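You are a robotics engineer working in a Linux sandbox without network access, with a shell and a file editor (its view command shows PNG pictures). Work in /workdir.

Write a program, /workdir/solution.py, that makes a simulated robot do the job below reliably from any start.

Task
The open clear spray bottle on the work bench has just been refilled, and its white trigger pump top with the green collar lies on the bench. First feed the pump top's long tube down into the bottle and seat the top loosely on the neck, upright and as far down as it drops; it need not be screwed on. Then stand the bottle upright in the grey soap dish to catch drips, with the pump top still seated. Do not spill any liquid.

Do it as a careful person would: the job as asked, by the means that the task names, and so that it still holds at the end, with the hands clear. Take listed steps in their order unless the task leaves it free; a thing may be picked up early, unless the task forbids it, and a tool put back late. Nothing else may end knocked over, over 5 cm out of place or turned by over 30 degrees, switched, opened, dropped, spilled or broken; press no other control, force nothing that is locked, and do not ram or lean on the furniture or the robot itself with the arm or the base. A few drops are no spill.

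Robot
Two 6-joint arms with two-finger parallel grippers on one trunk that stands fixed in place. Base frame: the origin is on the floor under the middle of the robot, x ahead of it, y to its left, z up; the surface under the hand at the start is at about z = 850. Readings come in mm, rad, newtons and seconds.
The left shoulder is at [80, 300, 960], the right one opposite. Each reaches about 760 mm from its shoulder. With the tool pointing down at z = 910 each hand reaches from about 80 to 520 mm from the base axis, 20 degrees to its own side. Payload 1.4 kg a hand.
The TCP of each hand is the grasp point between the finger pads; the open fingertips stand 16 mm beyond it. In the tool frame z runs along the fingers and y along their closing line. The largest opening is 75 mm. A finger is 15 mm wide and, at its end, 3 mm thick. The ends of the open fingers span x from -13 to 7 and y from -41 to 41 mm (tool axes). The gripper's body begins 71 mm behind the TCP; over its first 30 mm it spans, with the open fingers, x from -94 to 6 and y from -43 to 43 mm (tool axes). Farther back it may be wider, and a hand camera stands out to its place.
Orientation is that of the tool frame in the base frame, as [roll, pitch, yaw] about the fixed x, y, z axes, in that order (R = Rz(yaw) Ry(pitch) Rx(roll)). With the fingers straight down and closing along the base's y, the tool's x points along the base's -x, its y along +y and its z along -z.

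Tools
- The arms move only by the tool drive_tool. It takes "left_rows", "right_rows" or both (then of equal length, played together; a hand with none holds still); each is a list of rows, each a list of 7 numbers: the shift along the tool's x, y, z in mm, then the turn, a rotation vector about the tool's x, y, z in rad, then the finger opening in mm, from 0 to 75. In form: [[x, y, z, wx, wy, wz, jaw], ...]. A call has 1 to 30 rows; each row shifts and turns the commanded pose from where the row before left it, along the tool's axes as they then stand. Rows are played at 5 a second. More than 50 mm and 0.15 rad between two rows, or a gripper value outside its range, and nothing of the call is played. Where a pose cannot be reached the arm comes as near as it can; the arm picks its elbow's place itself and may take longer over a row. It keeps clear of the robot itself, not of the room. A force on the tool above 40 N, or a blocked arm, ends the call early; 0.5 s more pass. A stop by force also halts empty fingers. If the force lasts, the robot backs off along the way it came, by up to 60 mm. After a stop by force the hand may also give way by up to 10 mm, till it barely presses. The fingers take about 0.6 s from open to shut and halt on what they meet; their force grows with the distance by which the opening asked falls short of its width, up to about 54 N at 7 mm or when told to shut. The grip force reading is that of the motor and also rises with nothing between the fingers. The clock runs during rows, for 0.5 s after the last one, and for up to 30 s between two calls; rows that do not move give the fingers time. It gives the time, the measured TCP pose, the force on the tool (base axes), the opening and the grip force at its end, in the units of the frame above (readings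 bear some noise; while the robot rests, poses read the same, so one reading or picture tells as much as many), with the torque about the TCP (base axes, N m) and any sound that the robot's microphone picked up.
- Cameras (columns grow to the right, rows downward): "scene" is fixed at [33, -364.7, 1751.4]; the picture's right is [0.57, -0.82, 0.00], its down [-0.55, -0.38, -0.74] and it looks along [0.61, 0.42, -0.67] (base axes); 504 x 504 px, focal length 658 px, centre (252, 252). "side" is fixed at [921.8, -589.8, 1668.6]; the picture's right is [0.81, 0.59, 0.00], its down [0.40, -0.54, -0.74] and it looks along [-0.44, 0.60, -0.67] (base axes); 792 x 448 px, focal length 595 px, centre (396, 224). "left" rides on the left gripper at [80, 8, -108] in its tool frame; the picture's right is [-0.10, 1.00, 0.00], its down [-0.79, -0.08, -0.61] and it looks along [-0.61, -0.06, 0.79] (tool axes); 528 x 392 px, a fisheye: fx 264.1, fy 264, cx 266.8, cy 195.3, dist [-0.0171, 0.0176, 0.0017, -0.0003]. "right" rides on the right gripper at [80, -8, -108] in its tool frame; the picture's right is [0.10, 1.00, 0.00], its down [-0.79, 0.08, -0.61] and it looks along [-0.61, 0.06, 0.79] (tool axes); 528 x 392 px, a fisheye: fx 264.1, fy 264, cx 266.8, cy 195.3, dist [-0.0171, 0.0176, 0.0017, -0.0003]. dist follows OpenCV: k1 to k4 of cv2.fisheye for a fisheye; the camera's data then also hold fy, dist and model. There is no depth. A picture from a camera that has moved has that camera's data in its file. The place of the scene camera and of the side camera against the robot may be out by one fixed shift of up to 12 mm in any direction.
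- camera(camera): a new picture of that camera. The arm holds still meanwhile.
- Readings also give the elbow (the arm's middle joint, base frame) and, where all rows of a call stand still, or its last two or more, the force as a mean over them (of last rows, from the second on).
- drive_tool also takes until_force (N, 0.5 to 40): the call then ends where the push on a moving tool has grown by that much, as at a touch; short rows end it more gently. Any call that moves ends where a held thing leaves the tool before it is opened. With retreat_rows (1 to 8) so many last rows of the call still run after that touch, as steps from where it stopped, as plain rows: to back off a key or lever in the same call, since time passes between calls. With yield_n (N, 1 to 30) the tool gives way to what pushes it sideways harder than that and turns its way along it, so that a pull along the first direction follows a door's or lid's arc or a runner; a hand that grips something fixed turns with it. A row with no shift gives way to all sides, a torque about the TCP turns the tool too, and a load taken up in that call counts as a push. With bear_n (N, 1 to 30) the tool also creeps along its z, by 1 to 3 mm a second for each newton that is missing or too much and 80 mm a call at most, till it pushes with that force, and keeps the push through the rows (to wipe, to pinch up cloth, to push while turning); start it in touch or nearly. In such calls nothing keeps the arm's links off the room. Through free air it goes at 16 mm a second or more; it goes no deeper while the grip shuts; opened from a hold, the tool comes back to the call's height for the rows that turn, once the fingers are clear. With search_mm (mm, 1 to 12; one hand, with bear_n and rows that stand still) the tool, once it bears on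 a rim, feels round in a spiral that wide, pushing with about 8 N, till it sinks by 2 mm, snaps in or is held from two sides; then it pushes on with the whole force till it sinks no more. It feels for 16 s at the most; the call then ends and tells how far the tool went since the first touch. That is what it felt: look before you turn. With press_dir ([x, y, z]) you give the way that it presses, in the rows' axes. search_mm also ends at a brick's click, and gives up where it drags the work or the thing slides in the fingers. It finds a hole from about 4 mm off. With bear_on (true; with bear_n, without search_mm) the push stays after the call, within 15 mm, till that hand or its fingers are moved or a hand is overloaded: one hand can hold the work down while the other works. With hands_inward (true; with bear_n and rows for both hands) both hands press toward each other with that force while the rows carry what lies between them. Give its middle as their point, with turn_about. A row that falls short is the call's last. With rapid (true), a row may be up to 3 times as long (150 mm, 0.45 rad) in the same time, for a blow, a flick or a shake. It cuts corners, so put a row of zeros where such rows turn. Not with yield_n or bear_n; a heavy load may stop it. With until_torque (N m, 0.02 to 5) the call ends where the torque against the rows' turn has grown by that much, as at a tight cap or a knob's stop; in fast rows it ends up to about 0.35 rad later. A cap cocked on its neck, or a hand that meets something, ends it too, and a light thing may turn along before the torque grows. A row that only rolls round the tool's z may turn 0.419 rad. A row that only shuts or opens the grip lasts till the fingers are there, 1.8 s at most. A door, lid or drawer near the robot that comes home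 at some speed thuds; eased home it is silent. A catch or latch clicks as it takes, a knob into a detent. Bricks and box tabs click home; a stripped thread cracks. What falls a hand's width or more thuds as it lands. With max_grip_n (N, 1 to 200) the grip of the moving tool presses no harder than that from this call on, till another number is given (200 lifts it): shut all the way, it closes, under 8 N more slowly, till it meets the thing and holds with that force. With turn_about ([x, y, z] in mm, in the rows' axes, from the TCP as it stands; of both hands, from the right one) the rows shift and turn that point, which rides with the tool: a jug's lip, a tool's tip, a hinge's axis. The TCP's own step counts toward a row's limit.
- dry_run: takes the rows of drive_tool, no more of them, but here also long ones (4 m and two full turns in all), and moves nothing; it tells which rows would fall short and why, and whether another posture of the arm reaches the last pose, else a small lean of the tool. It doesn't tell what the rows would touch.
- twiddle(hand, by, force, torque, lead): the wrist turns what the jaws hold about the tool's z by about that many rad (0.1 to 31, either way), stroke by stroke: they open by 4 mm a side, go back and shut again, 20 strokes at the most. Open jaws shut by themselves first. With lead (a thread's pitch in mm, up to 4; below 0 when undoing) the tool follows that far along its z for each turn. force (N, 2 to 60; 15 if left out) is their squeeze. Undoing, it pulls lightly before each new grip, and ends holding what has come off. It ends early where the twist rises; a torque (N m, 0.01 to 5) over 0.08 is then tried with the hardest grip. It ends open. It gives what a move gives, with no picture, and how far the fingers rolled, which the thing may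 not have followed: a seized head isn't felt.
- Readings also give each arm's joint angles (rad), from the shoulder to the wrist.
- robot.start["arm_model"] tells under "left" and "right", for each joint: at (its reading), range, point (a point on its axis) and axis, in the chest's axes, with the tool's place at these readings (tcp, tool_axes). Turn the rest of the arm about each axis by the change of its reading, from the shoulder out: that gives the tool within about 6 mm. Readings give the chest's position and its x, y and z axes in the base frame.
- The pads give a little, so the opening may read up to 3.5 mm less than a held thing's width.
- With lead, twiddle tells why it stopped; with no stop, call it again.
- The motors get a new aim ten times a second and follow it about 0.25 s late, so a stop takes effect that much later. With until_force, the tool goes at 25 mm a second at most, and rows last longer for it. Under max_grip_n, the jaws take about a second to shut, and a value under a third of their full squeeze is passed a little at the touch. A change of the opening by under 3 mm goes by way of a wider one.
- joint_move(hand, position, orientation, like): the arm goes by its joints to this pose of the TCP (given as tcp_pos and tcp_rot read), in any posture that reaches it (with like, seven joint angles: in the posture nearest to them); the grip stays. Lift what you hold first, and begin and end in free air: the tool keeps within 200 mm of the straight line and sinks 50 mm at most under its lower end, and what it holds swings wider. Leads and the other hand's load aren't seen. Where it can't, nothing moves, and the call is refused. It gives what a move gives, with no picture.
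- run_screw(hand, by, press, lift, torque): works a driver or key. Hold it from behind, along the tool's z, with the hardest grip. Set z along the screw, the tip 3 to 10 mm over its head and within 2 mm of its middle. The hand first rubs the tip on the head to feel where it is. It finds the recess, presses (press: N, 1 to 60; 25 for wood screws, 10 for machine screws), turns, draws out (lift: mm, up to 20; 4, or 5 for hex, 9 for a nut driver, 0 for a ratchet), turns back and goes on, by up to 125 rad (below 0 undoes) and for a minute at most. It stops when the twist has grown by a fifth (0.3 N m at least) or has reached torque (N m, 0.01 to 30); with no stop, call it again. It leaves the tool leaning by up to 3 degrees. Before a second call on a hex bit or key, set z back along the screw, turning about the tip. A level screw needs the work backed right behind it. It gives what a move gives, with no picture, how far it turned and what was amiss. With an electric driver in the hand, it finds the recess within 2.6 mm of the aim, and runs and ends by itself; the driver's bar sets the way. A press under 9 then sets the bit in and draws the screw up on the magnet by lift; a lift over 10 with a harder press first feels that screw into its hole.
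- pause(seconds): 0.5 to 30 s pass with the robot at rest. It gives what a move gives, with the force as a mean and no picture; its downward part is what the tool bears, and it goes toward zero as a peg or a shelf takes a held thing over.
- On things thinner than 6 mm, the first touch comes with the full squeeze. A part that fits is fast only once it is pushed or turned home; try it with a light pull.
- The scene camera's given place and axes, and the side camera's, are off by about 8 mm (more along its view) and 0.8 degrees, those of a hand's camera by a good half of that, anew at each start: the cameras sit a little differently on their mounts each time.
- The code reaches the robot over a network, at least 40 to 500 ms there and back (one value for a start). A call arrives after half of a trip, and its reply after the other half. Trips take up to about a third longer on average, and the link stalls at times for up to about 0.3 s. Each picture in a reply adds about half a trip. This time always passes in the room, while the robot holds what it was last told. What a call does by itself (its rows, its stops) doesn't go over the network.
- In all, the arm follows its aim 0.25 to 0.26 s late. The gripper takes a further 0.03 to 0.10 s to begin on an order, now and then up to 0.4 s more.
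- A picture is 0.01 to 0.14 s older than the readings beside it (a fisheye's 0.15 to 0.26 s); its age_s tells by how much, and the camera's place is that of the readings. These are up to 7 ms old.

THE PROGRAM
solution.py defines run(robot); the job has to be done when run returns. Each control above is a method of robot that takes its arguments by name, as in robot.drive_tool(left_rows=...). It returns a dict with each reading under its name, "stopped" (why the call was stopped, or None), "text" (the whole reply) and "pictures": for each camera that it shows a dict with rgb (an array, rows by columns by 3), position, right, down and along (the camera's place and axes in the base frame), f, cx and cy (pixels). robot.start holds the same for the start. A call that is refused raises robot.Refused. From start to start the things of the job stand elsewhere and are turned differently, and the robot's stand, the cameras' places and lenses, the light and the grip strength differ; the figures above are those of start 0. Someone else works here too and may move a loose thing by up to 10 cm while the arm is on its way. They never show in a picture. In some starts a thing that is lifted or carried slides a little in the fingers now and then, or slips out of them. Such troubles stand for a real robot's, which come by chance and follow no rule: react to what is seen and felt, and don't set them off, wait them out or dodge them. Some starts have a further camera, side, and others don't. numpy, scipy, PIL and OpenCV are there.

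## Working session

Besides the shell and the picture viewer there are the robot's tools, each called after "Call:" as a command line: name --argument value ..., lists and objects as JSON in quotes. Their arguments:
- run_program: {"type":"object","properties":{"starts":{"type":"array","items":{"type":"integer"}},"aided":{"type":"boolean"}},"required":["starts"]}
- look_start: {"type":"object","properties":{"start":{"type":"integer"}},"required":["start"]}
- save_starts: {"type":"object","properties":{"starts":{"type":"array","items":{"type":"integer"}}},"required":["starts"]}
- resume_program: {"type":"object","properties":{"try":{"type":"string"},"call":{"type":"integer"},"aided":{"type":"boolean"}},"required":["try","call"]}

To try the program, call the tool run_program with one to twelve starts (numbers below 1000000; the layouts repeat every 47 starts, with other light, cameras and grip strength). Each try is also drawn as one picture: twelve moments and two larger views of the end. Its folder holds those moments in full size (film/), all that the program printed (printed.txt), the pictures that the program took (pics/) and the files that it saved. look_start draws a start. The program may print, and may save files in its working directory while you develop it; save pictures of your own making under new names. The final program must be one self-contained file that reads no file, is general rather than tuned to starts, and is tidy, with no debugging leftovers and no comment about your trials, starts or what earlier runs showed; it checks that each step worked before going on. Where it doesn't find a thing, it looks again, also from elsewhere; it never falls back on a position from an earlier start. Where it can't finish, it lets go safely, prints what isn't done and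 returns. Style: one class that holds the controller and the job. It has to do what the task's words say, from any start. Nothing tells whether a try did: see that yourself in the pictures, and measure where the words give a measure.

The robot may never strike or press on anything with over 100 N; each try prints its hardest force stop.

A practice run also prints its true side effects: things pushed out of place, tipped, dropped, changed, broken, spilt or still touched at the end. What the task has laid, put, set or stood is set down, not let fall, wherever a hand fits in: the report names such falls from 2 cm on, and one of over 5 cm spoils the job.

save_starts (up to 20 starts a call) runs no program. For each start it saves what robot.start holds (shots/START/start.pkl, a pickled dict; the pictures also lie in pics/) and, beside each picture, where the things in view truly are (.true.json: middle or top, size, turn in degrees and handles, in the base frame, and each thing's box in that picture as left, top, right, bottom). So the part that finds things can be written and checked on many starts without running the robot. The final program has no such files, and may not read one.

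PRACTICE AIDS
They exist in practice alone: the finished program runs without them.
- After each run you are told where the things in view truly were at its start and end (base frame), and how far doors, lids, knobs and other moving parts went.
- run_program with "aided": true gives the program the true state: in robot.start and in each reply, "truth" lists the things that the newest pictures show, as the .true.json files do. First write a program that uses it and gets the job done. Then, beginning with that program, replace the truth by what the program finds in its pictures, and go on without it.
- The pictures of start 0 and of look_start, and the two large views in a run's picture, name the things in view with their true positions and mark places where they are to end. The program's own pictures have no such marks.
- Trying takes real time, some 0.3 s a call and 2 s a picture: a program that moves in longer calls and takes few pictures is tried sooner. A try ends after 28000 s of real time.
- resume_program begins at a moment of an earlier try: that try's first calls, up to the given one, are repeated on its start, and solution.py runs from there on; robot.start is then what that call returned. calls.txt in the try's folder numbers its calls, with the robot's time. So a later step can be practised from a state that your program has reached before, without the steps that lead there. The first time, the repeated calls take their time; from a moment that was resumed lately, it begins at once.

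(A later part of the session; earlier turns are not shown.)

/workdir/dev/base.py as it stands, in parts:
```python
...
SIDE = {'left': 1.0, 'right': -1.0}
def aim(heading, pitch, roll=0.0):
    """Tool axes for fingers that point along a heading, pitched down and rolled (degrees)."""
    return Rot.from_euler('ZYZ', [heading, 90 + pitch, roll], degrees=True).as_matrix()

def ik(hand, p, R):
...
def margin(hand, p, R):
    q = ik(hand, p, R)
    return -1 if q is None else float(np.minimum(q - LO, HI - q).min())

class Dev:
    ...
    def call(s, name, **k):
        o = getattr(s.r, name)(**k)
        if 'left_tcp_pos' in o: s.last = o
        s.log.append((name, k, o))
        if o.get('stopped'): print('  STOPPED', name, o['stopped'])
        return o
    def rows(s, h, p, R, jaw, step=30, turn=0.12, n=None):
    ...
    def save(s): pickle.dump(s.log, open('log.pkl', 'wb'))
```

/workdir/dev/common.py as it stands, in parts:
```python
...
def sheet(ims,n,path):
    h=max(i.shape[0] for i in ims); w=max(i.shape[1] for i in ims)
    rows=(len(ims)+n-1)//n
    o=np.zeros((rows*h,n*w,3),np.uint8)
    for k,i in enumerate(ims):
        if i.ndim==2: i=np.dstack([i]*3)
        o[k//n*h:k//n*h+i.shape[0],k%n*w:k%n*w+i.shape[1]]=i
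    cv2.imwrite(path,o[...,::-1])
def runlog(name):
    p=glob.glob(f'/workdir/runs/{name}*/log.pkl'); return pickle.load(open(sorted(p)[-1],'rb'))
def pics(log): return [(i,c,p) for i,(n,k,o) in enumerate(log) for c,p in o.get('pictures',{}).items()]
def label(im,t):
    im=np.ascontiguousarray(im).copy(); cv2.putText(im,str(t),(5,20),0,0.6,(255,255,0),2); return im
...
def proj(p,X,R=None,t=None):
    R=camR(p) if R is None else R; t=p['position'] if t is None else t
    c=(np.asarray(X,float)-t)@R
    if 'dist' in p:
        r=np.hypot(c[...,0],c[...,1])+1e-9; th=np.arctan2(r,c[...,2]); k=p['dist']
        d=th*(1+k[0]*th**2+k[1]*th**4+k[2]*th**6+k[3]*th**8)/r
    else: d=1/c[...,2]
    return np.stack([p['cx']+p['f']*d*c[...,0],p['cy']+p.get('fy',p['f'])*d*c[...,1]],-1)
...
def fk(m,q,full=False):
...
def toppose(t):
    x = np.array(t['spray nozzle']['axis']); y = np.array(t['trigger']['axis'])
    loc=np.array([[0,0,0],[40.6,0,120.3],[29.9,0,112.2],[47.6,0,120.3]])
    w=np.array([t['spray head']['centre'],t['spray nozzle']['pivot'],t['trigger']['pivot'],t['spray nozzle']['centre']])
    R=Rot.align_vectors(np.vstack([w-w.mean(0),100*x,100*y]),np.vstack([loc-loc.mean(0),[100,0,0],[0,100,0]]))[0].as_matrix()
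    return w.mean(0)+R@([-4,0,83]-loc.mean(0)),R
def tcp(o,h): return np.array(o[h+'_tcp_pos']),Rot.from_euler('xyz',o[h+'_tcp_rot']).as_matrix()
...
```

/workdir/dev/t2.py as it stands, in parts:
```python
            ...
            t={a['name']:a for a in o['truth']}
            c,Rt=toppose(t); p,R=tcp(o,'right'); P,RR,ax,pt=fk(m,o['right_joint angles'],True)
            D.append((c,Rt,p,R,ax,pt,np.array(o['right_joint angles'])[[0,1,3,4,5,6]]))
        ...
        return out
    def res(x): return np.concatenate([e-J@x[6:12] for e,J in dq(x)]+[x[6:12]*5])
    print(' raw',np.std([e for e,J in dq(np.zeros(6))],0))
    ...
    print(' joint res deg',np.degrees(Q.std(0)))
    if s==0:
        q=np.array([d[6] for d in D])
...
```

View /workdir/dev/a.png

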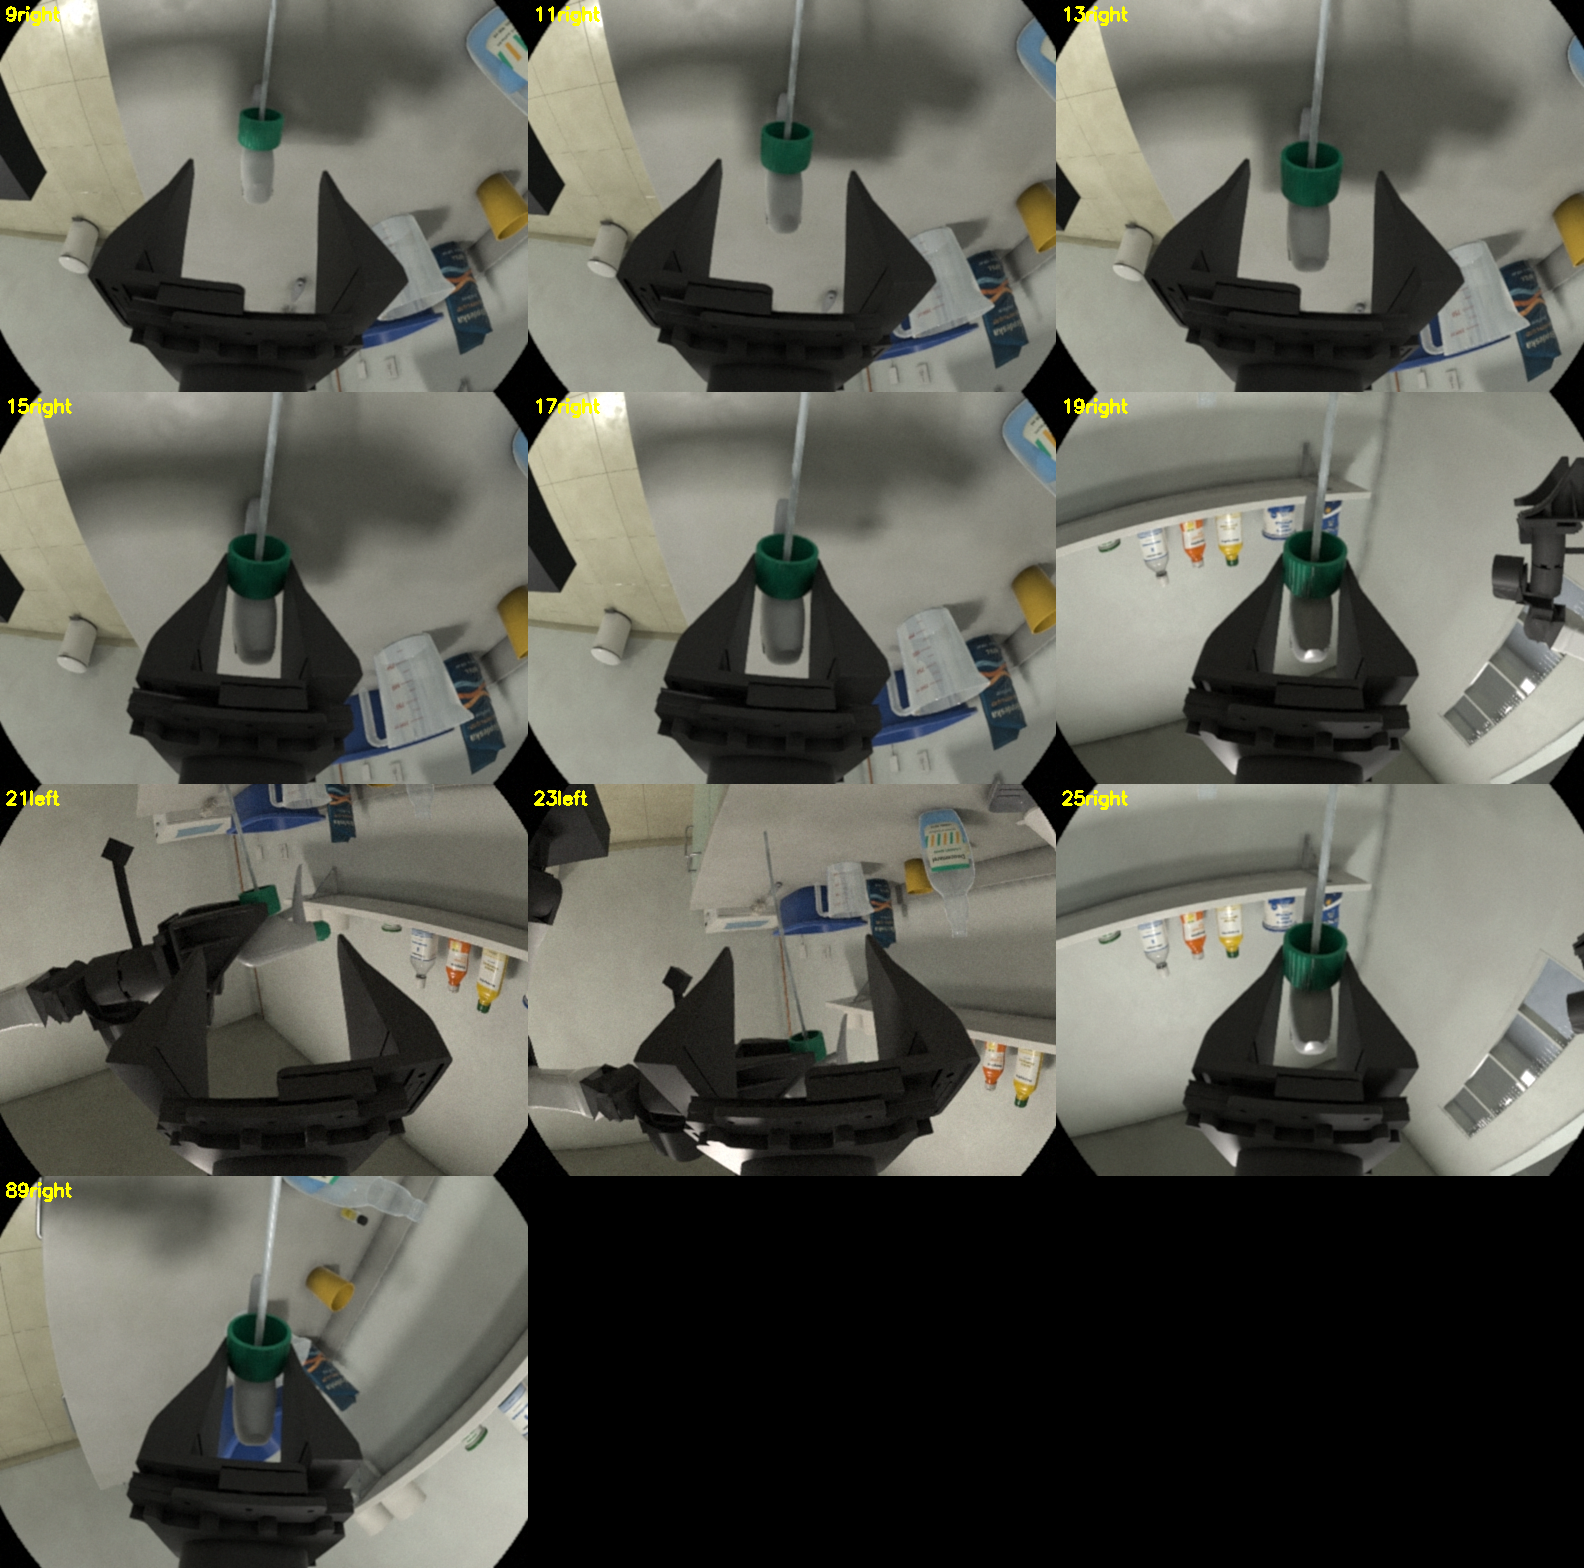

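```bash
cd /workdir/dev; sed -i "s/            c,Rt=toppose(t); p/            if 'spray nozzle' not in t or 'trigger' not in t or i<38: continue\n            c,Rt=toppose(t); p/; s/\[x\[6:12\]\*5\]/[x[6:12]*[5,5,5,5,5,5000]]/; s/if s==0:/if s==-1:/" t2.py; python3 t2.py; for s in 7 17 19; do sed -n 5,11p ../runs/005_start$s/printed.txt | cut -c1-150; done
python3 -c "
from common import *
ims=[]
for s in (7,17,19):
  L=runlog(f'005_start{s}'); P=pics(L)[4:]
  c,R=toppose({a['name']:a for a in L[7][2]['truth']})
  for i,cam,p in P:
    if i in (9,13,15,21):
      im=label(p['rgb'],f'{s}:{i}{cam}'); u=proj(p,c); 
      if i<20: cv2.drawMarker(im,(int(u[0]),int(u[1])),(255,0,0),0,9,1)
      ims.append(im[:330,40:480])
sheet(ims,4,'a.png')
"
```

```text
start 0 collar in tool [2.53 0.92 4.02] axis [-0.99 -0.01  0.1 ]
 raw [0.77 1.23 0.63 0.47 0.35 0.35]
 offsets [-0.13 -0.27  0.34  0.18 -0.18 -0.  ] grasp [1.48 1.06 4.4 ] [ 0.05 -0.12 -0.02] res [0.72 0.91 0.69 0.4  0.34 0.34]
 joint res deg [0.33 0.19 0.26 0.26 0.43 0.2 ]
start 7 collar in tool [-0.18  0.76 18.97] axis [-0.67 -0.01  0.74]
 raw [1.32 1.24 2.14 1.12 0.89 0.8 ]
 offsets [ 0.57  0.09  0.12  0.54  1.45 -0.  ] grasp [-1.42  1.48 18.83] [-0.51 -0.26  0.36] res [0.8  0.83 0.48 0.41 0.43 0.42]
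 joint res deg [0.19 0.32 0.42 0.36 0.26 0.36]
start 17 collar in tool [-0.87  0.55  0.93] axis [-1.   -0.01  0.02]
 raw [0.95 1.61 1.13 0.42 0.4  0.5 ]
 offsets [-0.21 -0.55  0.38  0.   -0.35  0.  ] grasp [-1.55  0.87  2.39] [ 0.1   0.05 -0.12] res [0.89 1.13 1.24 0.36 0.41 0.49]
 joint res deg [0.5  0.28 0.54 0.5  0.6  0.25]
start 19 collar in tool [-10.     0.34  -2.99] axis [-1.    0.01 -0.02]
 raw [3.57 5.89 6.04 2.93 0.96 2.14]
 offsets [ 0.49 -2.26  1.45 -2.85  0.34  0.  ] grasp [-6.34  0.98  3.75] [-0.13  1.55 -0.31] res [1.94 3.83 4.64 0.5  0.44 0.5 ]
 joint res deg [1.36 0.49 1.44 0.94 1.23 0.68]
lean 10 [ 548.18902179 -243.71749705  902.72379234]
8 right t 11.3 cmd [ 536.1 -230.5  970.4] err [ 0.9 -0.7  3.3] [ 0.1 -0.5  0.3] F [-6.9, -0.5, -3.4] gap 74.9 0.0
10 right t 12.8 cmd [ 542.1 -237.1  936.6] err [0.9 0.9 3.4] [-0.  -0.3 -0.3] F [3.2, 0.4, 2.0] gap 74.9 0.2
12 right t 14.6 cmd [ 548.2 -243.7  902.7] err [0.5 0.  7.6] [-0.  -0.7 -0.3] F [0.3, 0.9, 1.5] gap 74.9 0.1
14 right t 16.7 cmd [ 548.2 -243.7  902.7] err [ 0.3 -0.2  6.4] [-0.3 -0.7  0.2] F [-2.5, -0.5, 0.1] gap 32.8 56.1
16 right t 19.1 cmd [ 536.1 -230.5  970.4] err [ 0.9 -1.3 -2.1] [-0.   0.3  0. ] F [-3.5, -0.7, -2.0] gap 31.6 55.9
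18 right t 23.9 cmd [ 400. -150. 1200.] err [-0.7  1.9 -5.7] [-0.3  1.1 -0.2] F [0.6, -0.3, -1.8] gap 31.6 56.0
lean 5 [ 509.18902179 -235.71749705  902.72379234]
8 right t 14.7 cmd [ 503.2 -222.4  971.2] err [-1.   0.9  3.3] [-0.1 -0.4  0.4] F [-11.6, -2.1, -5.8] gap 74.9 0.1
10 right t 17.1 cmd [ 506.2 -229.1  937. ] err [-0.3  2.   1.8] [-0.1 -0.  -0.1] F [6.5, 1.2, 2.7] gap 74.9 0.0
12 right t 19.6 cmd [ 509.2 -235.7  902.7] err [0.9 1.2 6. ] [-0.2 -0.8 -0.1] F [1.6, 0.6, 2.9] gap 74.9 0.1
14 right t 22.7 cmd [ 509.2 -235.7  902.7] err [-0.1  1.1  2.2] [ 0.1 -0.4 -0.3] F [-4.2, -0.6, 0.9] gap 32.3 57.2
16 right t 25.5 cmd [ 503.2 -222.4  971.2] err [-0.4 -1.7 -1.9] [ 0.1  0.  -0.2] F [-6.6, -2.0, -3.7] gap 32.3 56.7
18 right t 31.2 cmd [ 400. -150. 1200.] err [-0.1  1.2 -5.5] [-0.2  1.4 -0.3] F [0.6, 1.9, 0.2] gap 32.3 56.6
lean 10 [ 548.18902179 -183.71749705  902.72379234]
8 right t 10.9 cmd [ 536.1 -170.5  970.4] err [-1.1 -1.1  5.1] [-0.  -0.6  0.2] F [-1.7, -1.6, 0.8] gap 75.1 0.0
10 right t 12.2 cmd [ 542.1 -177.1  936.6] err [-0.2  1.4  5.4] [-0.  -0.8 -0.1] F [3.5, 1.9, 3.1] gap 75.1 0.1
12 right t 13.8 cmd [ 548.2 -183.7  902.7] err [-0.4  0.9  7.5] [-0.2 -1.  -0. ] F [0.2, 1.0, 1.9] gap 75.1 0.0
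14 right t 15.8 cmd [ 548.2 -183.7  902.7] err [-0.8  0.7  4.2] [-0.2 -0.5 -0.2] F [-2.1, -1.0, 0.5] gap 32.4 53.9
16 right t 17.5 cmd [ 536.1 -170.5  970.4] err [ 0.6 -2.  -0.8] [-0.2  0.2 -0.1] F [-7.7, -3.3, -3.1] gap 32.4 53.7
18 right t 22.1 cmd [ 400. -150. 1200.] err [-0.4  2.2 -4. ] [-0.1  1.   0.1] F [1.3, 0.5, -0.5] gap 32.4 53.5
```

View /workdir/dev/a.png

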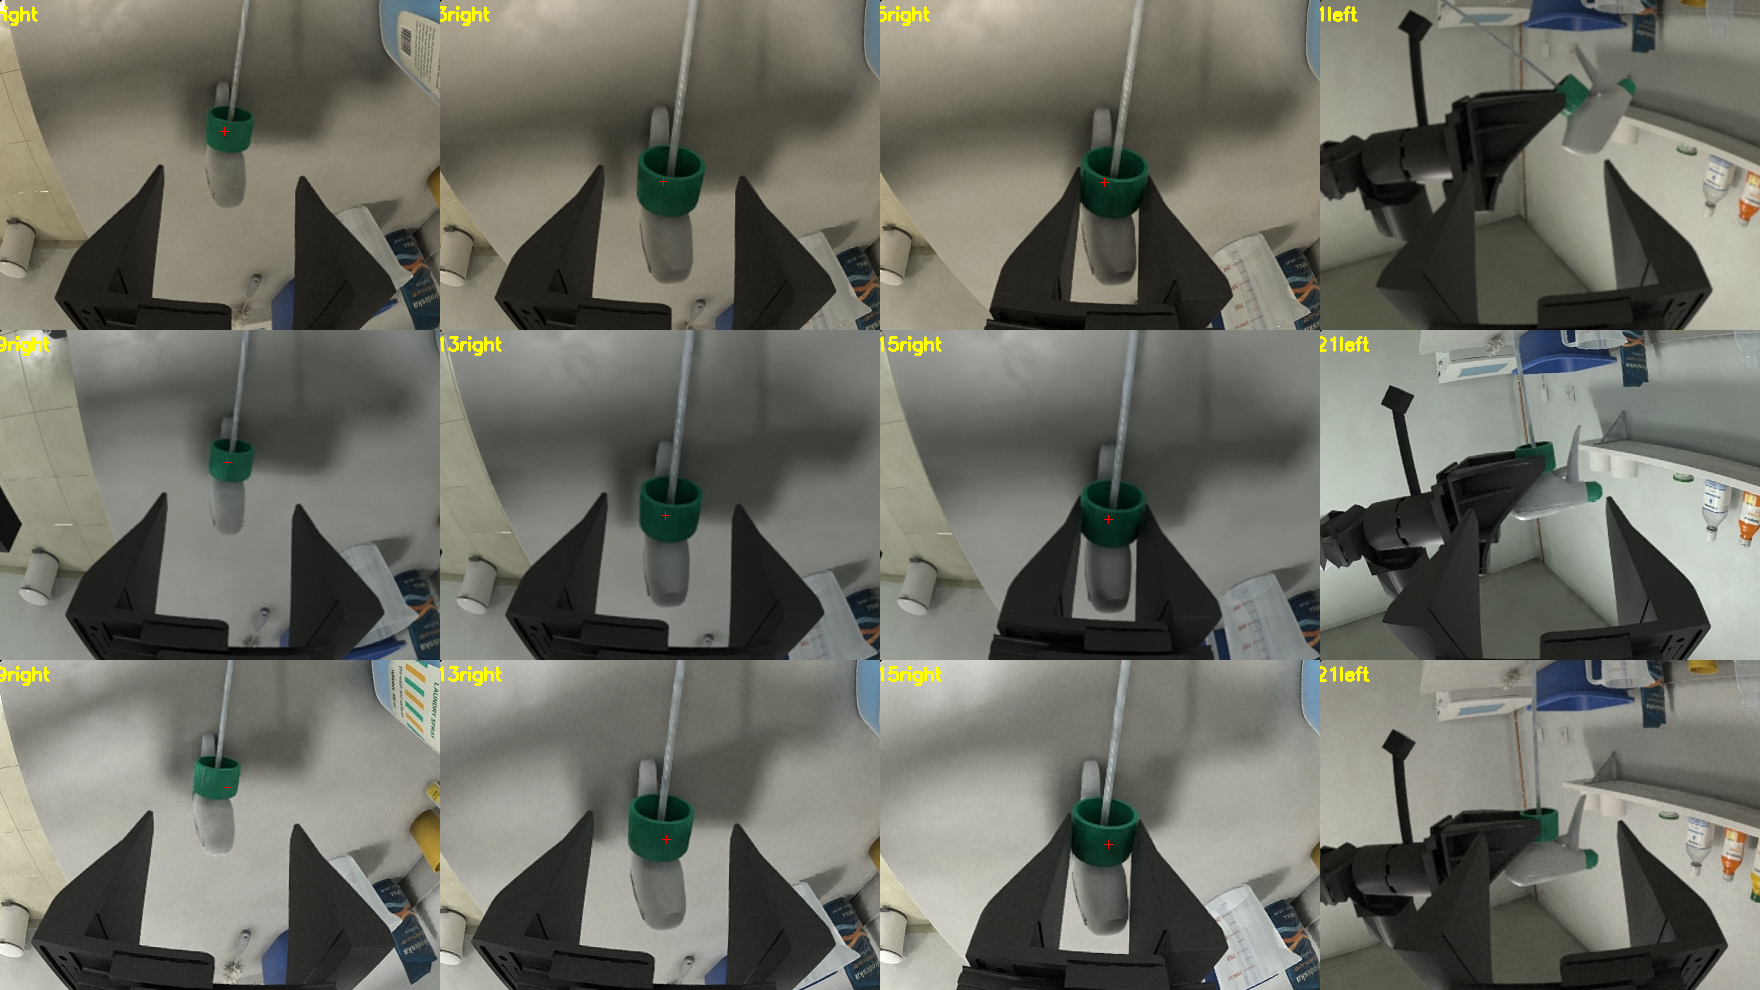

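```bash
cd /workdir/dev; cat > t3.py <<'E'
from common import *
for s,off,rg in ((7,[0.57,.09,.12,0.54,1.45,0],range(12,20)),(19,[0.49,-2.26,1.45,-2.85,.34,0],range(12,90))):
    L=runlog(f'005_start{s}'); m=L[0][2]['arm_model']['right']; prev=0
    for i,(nm,k,o) in enumerate(L):
        if i in rg and nm=='drive_tool' and 'right_rows' in k:
            t={a['name']:a for a in o['truth']}
            if 'spray nozzle' not in t or 'trigger' not in t: 
                h=t['spray head']; p,R=tcp(o,'right'); print(s,i,'head only',R.T@(h['centre']-p),h['tilt']); continue
            c,Rt=toppose(t); q=np.array(o['right_joint angles']); q[[0,1,3,4,5,6]]+=np.radians(off); p,R=fk(m,q)
            v=R.T@(c-p)
            if np.linalg.norm(v-prev)>4 or i<20: print(s,i,o['clock'],v,R.T@Rt[:,2],R.T@Rt[:,0])
            prev=v
E
python3 t3.py
```

```text
7 12 14.6 [0.89 1.45 6.1 ] [-1.   -0.01  0.03] [ 0.03 -0.18  0.98]
7 14 16.7 [1.   3.26 5.28] [-1.   -0.02  0.03] [ 0.03 -0.19  0.98]
7 16 19.1 [-3.23  3.93 19.01] [-0.68 -0.02  0.74] [ 0.7  -0.33  0.63]
7 18 23.9 [-1.01  1.81 19.95] [-0.68 -0.01  0.74] [ 0.7  -0.34  0.63]
19 12 13.8 [ -2.52 -11.09  19.87] [-1.    0.01 -0.01] [-0.01 -0.25  0.97]
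19 14 15.8 [ -2.51 -10.18  17.1 ] [-1.  0. -0.] [-0.   -0.24  0.97]
19 16 17.5 [-3.91 -9.05 18.69] [-1.  0.  0.] [-0.   -0.24  0.97]
19 18 22.1 [-10.36   7.53   6.17] [-1.    0.02  0.  ] [-0.   -0.26  0.97]
19 26 31.7 [-8.79  4.7  12.05] [-1.    0.02  0.01] [-0.   -0.26  0.96]
19 27 33.5 [-12.62   6.68   4.31] [-1.    0.02  0.01] [ 0.   -0.26  0.97]
19 28 37.5 [-7.13  4.5   1.61] [-1.    0.01  0.  ] [ 0.   -0.24  0.97]
19 29 39.1 [-2.51  2.61  2.62] [-1.    0.01 -0.  ] [-0.01 -0.24  0.97]
19 30 40.9 [-12.42  -4.85   1.43] [-1.    0.02 -0.  ] [-0.01 -0.24  0.97]
19 33 44.7 [-3.43  4.98  8.35] [-1.    0.02 -0.  ] [-0.01 -0.26  0.97]
19 34 46.9 [-8.58  2.55  6.68] [-1.    0.03  0.01] [-0.   -0.26  0.97]
19 35 50.3 [-4.42 -2.35  2.8 ] [-1.    0.01  0.  ] [ 0.   -0.25  0.97]
19 36 53.3 [-10.04   4.29   6.37] [-1.    0.02  0.  ] [-0.   -0.27  0.96]
19 37 56.9 [-9.04 -1.1   3.71] [-1.    0.02  0.  ] [-0.   -0.25  0.97]
19 40 60.4 [-11.43  -1.72  -0.12] [-1.    0.01 -0.01] [-0.01 -0.26  0.97]
19 42 65.4 [-13.87  -1.57   8.68] [-1.    0.02  0.02] [ 0.01 -0.26  0.97]
19 43 69.2 [-4.55  1.52  2.68] [-1.    0.03  0.  ] [-0.01 -0.26  0.97]
19 47 76.7 [-7.24  4.38  5.76] [-1.    0.02  0.01] [ 0.   -0.26  0.96]
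19 48 78.7 [-11.54  -0.35   3.26] [-1.    0.03  0.01] [ 0.   -0.26  0.96]
19 49 80.5 [-9.04  7.54  3.85] [-1.    0.02  0.  ] [-0.   -0.26  0.96]
19 50 82.4 [-5.83  7.73 14.43] [-1.    0.03  0.  ] [-0.   -0.26  0.97]
19 51 85.8 [-10.31   7.46  -3.93] [-1.    0.03 -0.  ] [-0.01 -0.23  0.97]
19 54 91.7 [-12.82  -5.2   -2.97] [-1.    0.02  0.  ] [-0.   -0.27  0.96]
19 55 93.5 [-2.55 -2.73  1.72] [-1.    0.02  0.02] [ 0.01 -0.26  0.96]
19 56 95.3 [-14.41  -4.28   0.05] [-1.    0.02  0.02] [ 0.01 -0.26  0.97]
19 57 97.5 [0.75 0.66 3.81] [-1.    0.02  0.01] [ 0.   -0.27  0.96]
19 58 99.3 [-8.03  4.45  1.71] [-1.    0.02  0.01] [ 0.01 -0.26  0.96]
19 61 103.4 [-15.13   0.33  10.4 ] [-1.    0.03  0.02] [ 0.01 -0.26  0.97]
19 62 106.4 [-7.8   4.9   3.79] [-1.    0.02 -0.01] [-0.01 -0.26  0.97]
19 63 109.6 [ 0.06 -3.56  2.4 ] [-1.    0.01  0.01] [ 0.01 -0.26  0.97]
19 64 111.4 [-3.7  -0.08  2.38] [-1.    0.01  0.  ] [-0.   -0.26  0.97]
19 72 126.9 [-3.16  2.03  7.72] [-1.    0.02  0.01] [ 0.01 -0.26  0.96]
19 75 130.8 [-2.91 -4.52  6.92] [-1.    0.01  0.  ] [ 0.   -0.26  0.97]
19 76 132.2 [-1.81 -0.5   5.58] [-1.    0.01  0.01] [ 0.   -0.25  0.97]
19 79 139.0 [ 0.25  5.3  10.38] [-1.    0.01  0.  ] [-0.   -0.26  0.97]
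19 82 143.8 [-5.69 -4.93  6.96] [-1.    0.02  0.01] [ 0.   -0.25  0.97]
19 83 145.2 [-12.72  -1.71   5.05] [-1.    0.02  0.01] [ 0.01 -0.24  0.97]
19 84 146.8 [-3.76 -3.22  5.08] [-1.    0.02  0.01] [ 0.   -0.25  0.97]
19 85 151.0 [-0.46 -0.91  1.27] [-1.    0.02  0.03] [ 0.02 -0.27  0.96]
19 86 155.4 [-7.62 -5.21  8.04] [-1.    0.02 -0.01] [-0.01 -0.25  0.97]
```

```bash
cd /workdir/dev; cat > t2.py <<'E'
from common import *
for s in (0,7,17,19):
    L=runlog(f'005_start{s}'); m=L[0][2]['arm_model']['right']
    D=[]
    for i,(nm,k,o) in enumerate(L):
        if (i>=18 or (s!=7 and i>=14)) and nm=='drive_tool' and 'right_rows' in k:
            t={a['name']:a for a in o['truth']}
            if 'spray nozzle' not in t or 'trigger' not in t: continue
            c,Rt=toppose(t); p,R=tcp(o,'right'); q=np.array(o['right_joint angles']); P,RR=fk(m,q)
            D.append((c,Rt,p,R,q,P,RR,i))
    print('start',s,len(D),'fk-read',np.std([d[5]-d[2] for d in D],0),np.mean([d[5]-d[2] for d in D],0),np.degrees(np.std([Rot.from_matrix(d[6]@d[3].T).as_rotvec() for d in D],0)))
    G=Rot.from_matrix([d[3].T@d[1] for d in D]).mean().as_matrix(); g=np.mean([d[3].T@(d[0]-d[2]) for d in D],0)
    def res(x):
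        out=[]
        for c,Rt,p,R,q,P0,R0,i in D:
            q2=q.copy(); q2[[0,1,3,4,5]]+=x[6:11]; P,RR=fk(m,q2)
            P=P+p-P0+x[11:14]
            out.append(np.r_[P+RR@(g+x[:3])-c,Rot.from_matrix(RR@Rot.from_rotvec(x[3:6]).as_matrix()@G@Rt.T).as_rotvec()*100])
        return np.ravel(out)
    r=least_squares(res,np.zeros(14)); print(' offsets',np.degrees(r.x[6:11]),'base',r.x[11:14],'grasp',g+r.x[:3],'res',r.fun.reshape(-1,6).std(0))
    q=np.array(m['at']); q2=q.copy(); q2[[0,1,3,4,5]]+=r.x[6:11]; print(' shift by offsets at the start pose',fk(m,q2)[0]-fk(m,q)[0])
    if s in(0,19): print(np.c_[[d[-1] for d in D],r.fun.reshape(-1,6)][:14].round(1))
E
python3 t2.py
```

```text
start 0 66 fk-read [0.21 0.2  0.33] [-0.01  0.01 -0.13] [0.05 0.07 0.06]
 offsets [-0.01  0.13 -0.4   0.56  0.02] base [-1.12 -0.43 -1.73] grasp [1.29 1.2  4.53] res [0.6  0.95 0.59 1.66 0.9  0.72]
 shift by offsets at the start pose [-0.34 -0.13  1.09]
[[14.  -1.1  0.8  0.7  9.4 -3.6  1.6]
 [16.  -1.6  3.2  0.8  8.7 -3.6  2.1]
 [18.   0.5 -1.3  0.9 -0.1  0.1  1.7]
 [26.  -0.4  0.3  0.3 -0.1  0.7  1.8]
 [27.  -0.6 -0.   0.7  1.   1.2  1.5]
 [28.   0.3 -0.8 -0.1 -1.1 -1.4 -0.7]
 [29.  -0.3  0.1  0.3  0.6 -1.7 -0.2]
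 [30.   0.   0.7 -0.5  0.  -1.4  0.3]
 [31.  -0.3  0.1 -0.5 -0.2 -1.4  0.1]
 [32.   0.4  2.1 -1.  -0.2 -1.7  0.6]
 [33.   0.1 -0.2 -0.   1.  -0.5  0.7]
 [34.   0.9 -1.1 -0.7  0.2  0.4  0.9]
 [35.  -0.2 -1.1  0.  -0.5 -0.1 -0.6]
 [36.   0.3  0.3  0.1  0.3  0.4  0.3]]
start 7 64 fk-read [0.19 0.25 0.31] [-0.03 -0.01  0.08] [0.05 0.07 0.05]
 offsets [ 0.35  0.09 -0.11  0.76  1.43] base [ 0.91  1.26 -1.25] grasp [-1.66  1.57 18.29] res [0.52 0.86 0.53 0.44 0.42 0.43]
 shift by offsets at the start pose [-2.71 -2.1   0.5 ]
start 17 63 fk-read [0.19 0.24 0.29] [0.02 0.03 0.01] [0.04 0.07 0.06]
 offsets [-0.1   0.13 -0.66  0.19 -0.23] base [-3.51 -0.44 -2.28] grasp [-1.54  0.63  3.16] res [0.54 0.87 0.54 0.46 0.43 0.79]
 shift by offsets at the start pose [2.6  0.09 1.72]
start 19 66 fk-read [0.18 0.26 0.31] [0.01 0.05 0.03] [0.05 0.07 0.07]
 offsets [ 0.01  0.09 -0.09 -4.19  0.48] base [-18.76   3.5    1.7 ] grasp [-5.1   0.03 10.11] res [0.67 1.09 0.71 0.43 0.36 0.43]
 shift by offsets at the start pose [18.   -1.33 -3.03]
[[14.   0.3  0.   0.7  0.4  0.5  1.1]
 [16.   0.   2.3  1.3  0.4  0.1  0.9]
 [18.   0.1 -0.7  1.1 -0.2 -0.5 -0.1]
 [26.   0.2 -0.5  0.7 -0.4 -0.4 -0. ]
 [27.  -0.   0.4  1.4  0.3 -0.2 -0.1]
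 [28.   0.9  0.  -0.  -0.7  0.9  0. ]
 [29.  -0.3  1.1  0.7 -0.3  0.   0.3]
 [30.   0.3  0.9 -0.5 -0.6  0.3  0. ]
 [31.  -0.4  1.  -0.3 -0.9  0.4  0.1]
 [32.   0.9  2.1 -0.9 -0.6 -0.1  0.7]
 [33.  -0.2  0.4  0.  -0.  -0.7  0.4]
 [34.   0.4 -0.6 -0.7 -0.2 -0.3 -0.2]
 [35.  -0.2 -1.  -0.9 -0.1  0.1 -0.6]
 [36.   0.7 -0.4  0.3 -0.   0.3  0.2]]
```

```bash
cd /workdir/dev; cat > t3.py <<'E'
from common import *
from base import ik
for s in (0,7,17,19):
    L=runlog(f'005_start{s}'); p,R=tcp(L[0][2],'right'); E=[];S=[]
    for i,(nm,k,o) in enumerate(L[:62]):
        if 'right_rows' in k:
            for r in k['right_rows']:
                q0=ik('right',p,R); p=p+R@r[:3]; R=R@Rot.from_rotvec(r[3:6]).as_matrix()
            q1=ik('right',p,R); qm=ik('right',*tcp(o,'right'))
            if q0 is None: continue
            E.append(np.degrees(qm-q1)); S.append(np.degrees(q1-q0))
    E=np.array(E);S=np.array(S)
    print(s,' | '.join('%.2f(%.2f) %.2f(%.2f)'%(E[S[:,j]>1,j].mean(),E[S[:,j]>1,j].std(),E[S[:,j]<-1,j].mean(),E[S[:,j]<-1,j].std()) for j in range(6)))
E
python3 t3.py
cat >> base.py <<'E'
    def both(s, tl, tr, step=45, turn=0.14):
        n = 1
        for h, (p, R) in (('left', tl), ('right', tr)):
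            p0, R0 = s.cmd[h]
            n = max(n, int(np.ceil(max(np.linalg.norm(p - p0) / step, Rot.from_matrix(R0.T @ R).magnitude() / turn))))
        a = s.rows('left', *tl, s.jaw['left'], n=n) + [[0]*6+[s.jaw['left']]]; b = s.rows('right', *tr, s.jaw['right'], n=n) + [[0]*6+[s.jaw['right']]]
        for i in range(0, len(a), 30): o = s.call('drive_tool', left_rows=a[i:i+30], right_rows=b[i:i+30])
        ex=[l for l in o['text'].split('\n') if not l.startswith(('left_','right_','chest','clock','right joints','left joints'))]
        if ex: print(len(s.log)-1, ex)
def eye_pose(h, eye, heading, pitch, roll):
    m = -SIDE[h]
    R = aim(m * heading, pitch, m * roll)
    return np.array([eye[0], m * eye[1], eye[2]]) - R @ [80, 8 * SIDE[h], -108], R
E
cat > e3.py <<'E'
TOUR = [((250, -300, 1040), 10, 60, 0), ((220, -440, 1100), 20, 42, 0), ((200, -430, 1250), 5, 40, -40), ((170, -300, 1270), 20, 45, 0), ((250, -250, 1300), 15, 25, 50),
        ((260, -170, 1200), 25, 45, 40), ((290, -130, 1170), 0, 62, 0), ((250, -130, 1080), -15, 35, 0), ((220, -220, 1130), 10, 35, -50), ((260, -250, 1180), 22, 62, 0)]
def run(robot):
    d = Dev(robot)
    try:
        d.both(*[(d.cmd[h][0] + [-10, 0, 90], d.cmd[h][1]) for h in ('left', 'right')])
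        for t in TOUR:
            d.both(eye_pose('left', *t), eye_pose('right', *t))
            d.cam('left'); d.cam('right')
            if t is TOUR[1]: d.cam('scene')
    finally: d.save()
E
cat base.py e3.py > ../solution.py; cd ..; python3 -c "
from solution import *
for t in TOUR:
    p,R=eye_pose('right',*t); print(p.round(),np.degrees(ik('right',p,R)).round(),round(margin('right',p,R),2),round(margin('left',*eye_pose('left',*t)),2))
"
```

```text
0 -0.07(0.23) 0.57(0.43) | -0.17(0.29) 0.43(0.30) | -0.64(0.17) 0.46(0.40) | -0.18(0.47) 0.98(0.34) | -0.77(0.41) -0.15(0.49) | -0.17(0.34) 0.53(0.32)
7 -0.20(0.21) 0.24(0.45) | -0.21(0.26) 0.30(0.43) | -0.46(0.44) 0.48(0.54) | -0.19(0.38) 0.79(0.48) | -0.58(0.50) 0.31(0.24) | -0.23(0.24) 0.40(0.34)
17 -0.05(0.31) 0.35(0.29) | -0.39(0.28) 0.17(0.53) | -0.11(0.54) 0.78(0.46) | -0.27(0.72) 0.67(0.64) | -0.64(0.41) 0.13(0.40) | 0.07(0.24) 0.55(0.35)
19 -0.11(0.31) 0.26(0.32) | -0.52(0.41) 0.28(0.40) | -0.17(0.42) 0.83(0.70) | -0.42(0.47) 0.63(0.48) | -0.49(0.31) 0.13(0.47) | -0.28(0.11) 0.39(0.24)
[ 370. -271.  986.] [  5.  -9. 114.  45.   3.  -5.] 0.74 0.74
[ 343. -387. 1087.] [-31. -16. 102.  60.  36. -40.] 0.49 0.49
[ 313. -362. 1224.] [-17. -18.  71.  79.  16. -54.] 0.16 0.16
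[ 292. -247. 1250.] [ 9. -5. 44. 97.  8. -8.] -0.16 -0.16
[ 383. -273. 1307.] [-12.  -4.  50.  72.  24.  38.] 0.29 0.29
[ 391. -159. 1171.] [16. -3. 72. 66.  6. 34.] 0.39 0.39
[ 411. -122. 1112.] [ 30.  22.  47.  86. -13.  27.] 0.04 0.04
[ 382. -157. 1084.] [ 39.  -9. 101.  48. -41.  38.] 0.71 0.71
[ 321. -135. 1105.] [ 52. -21. 109.  45. -33. -22.] 0.75 0.75
[ 370. -197. 1122.] [18.  4. 69. 80.  2. -4.] 0.14 0.14
```

```bash
cd /workdir/dev; sed -i 's/((170, -300, 1270), 20, 45, 0)/((170, -300, 1270), 20, 34, 0)/; s/((290, -130, 1170), 0, 62, 0)/((280, -135, 1160), 0, 58, 0)/' e3.py; cat base.py e3.py > ../solution.py
```

```text
(no output)
```

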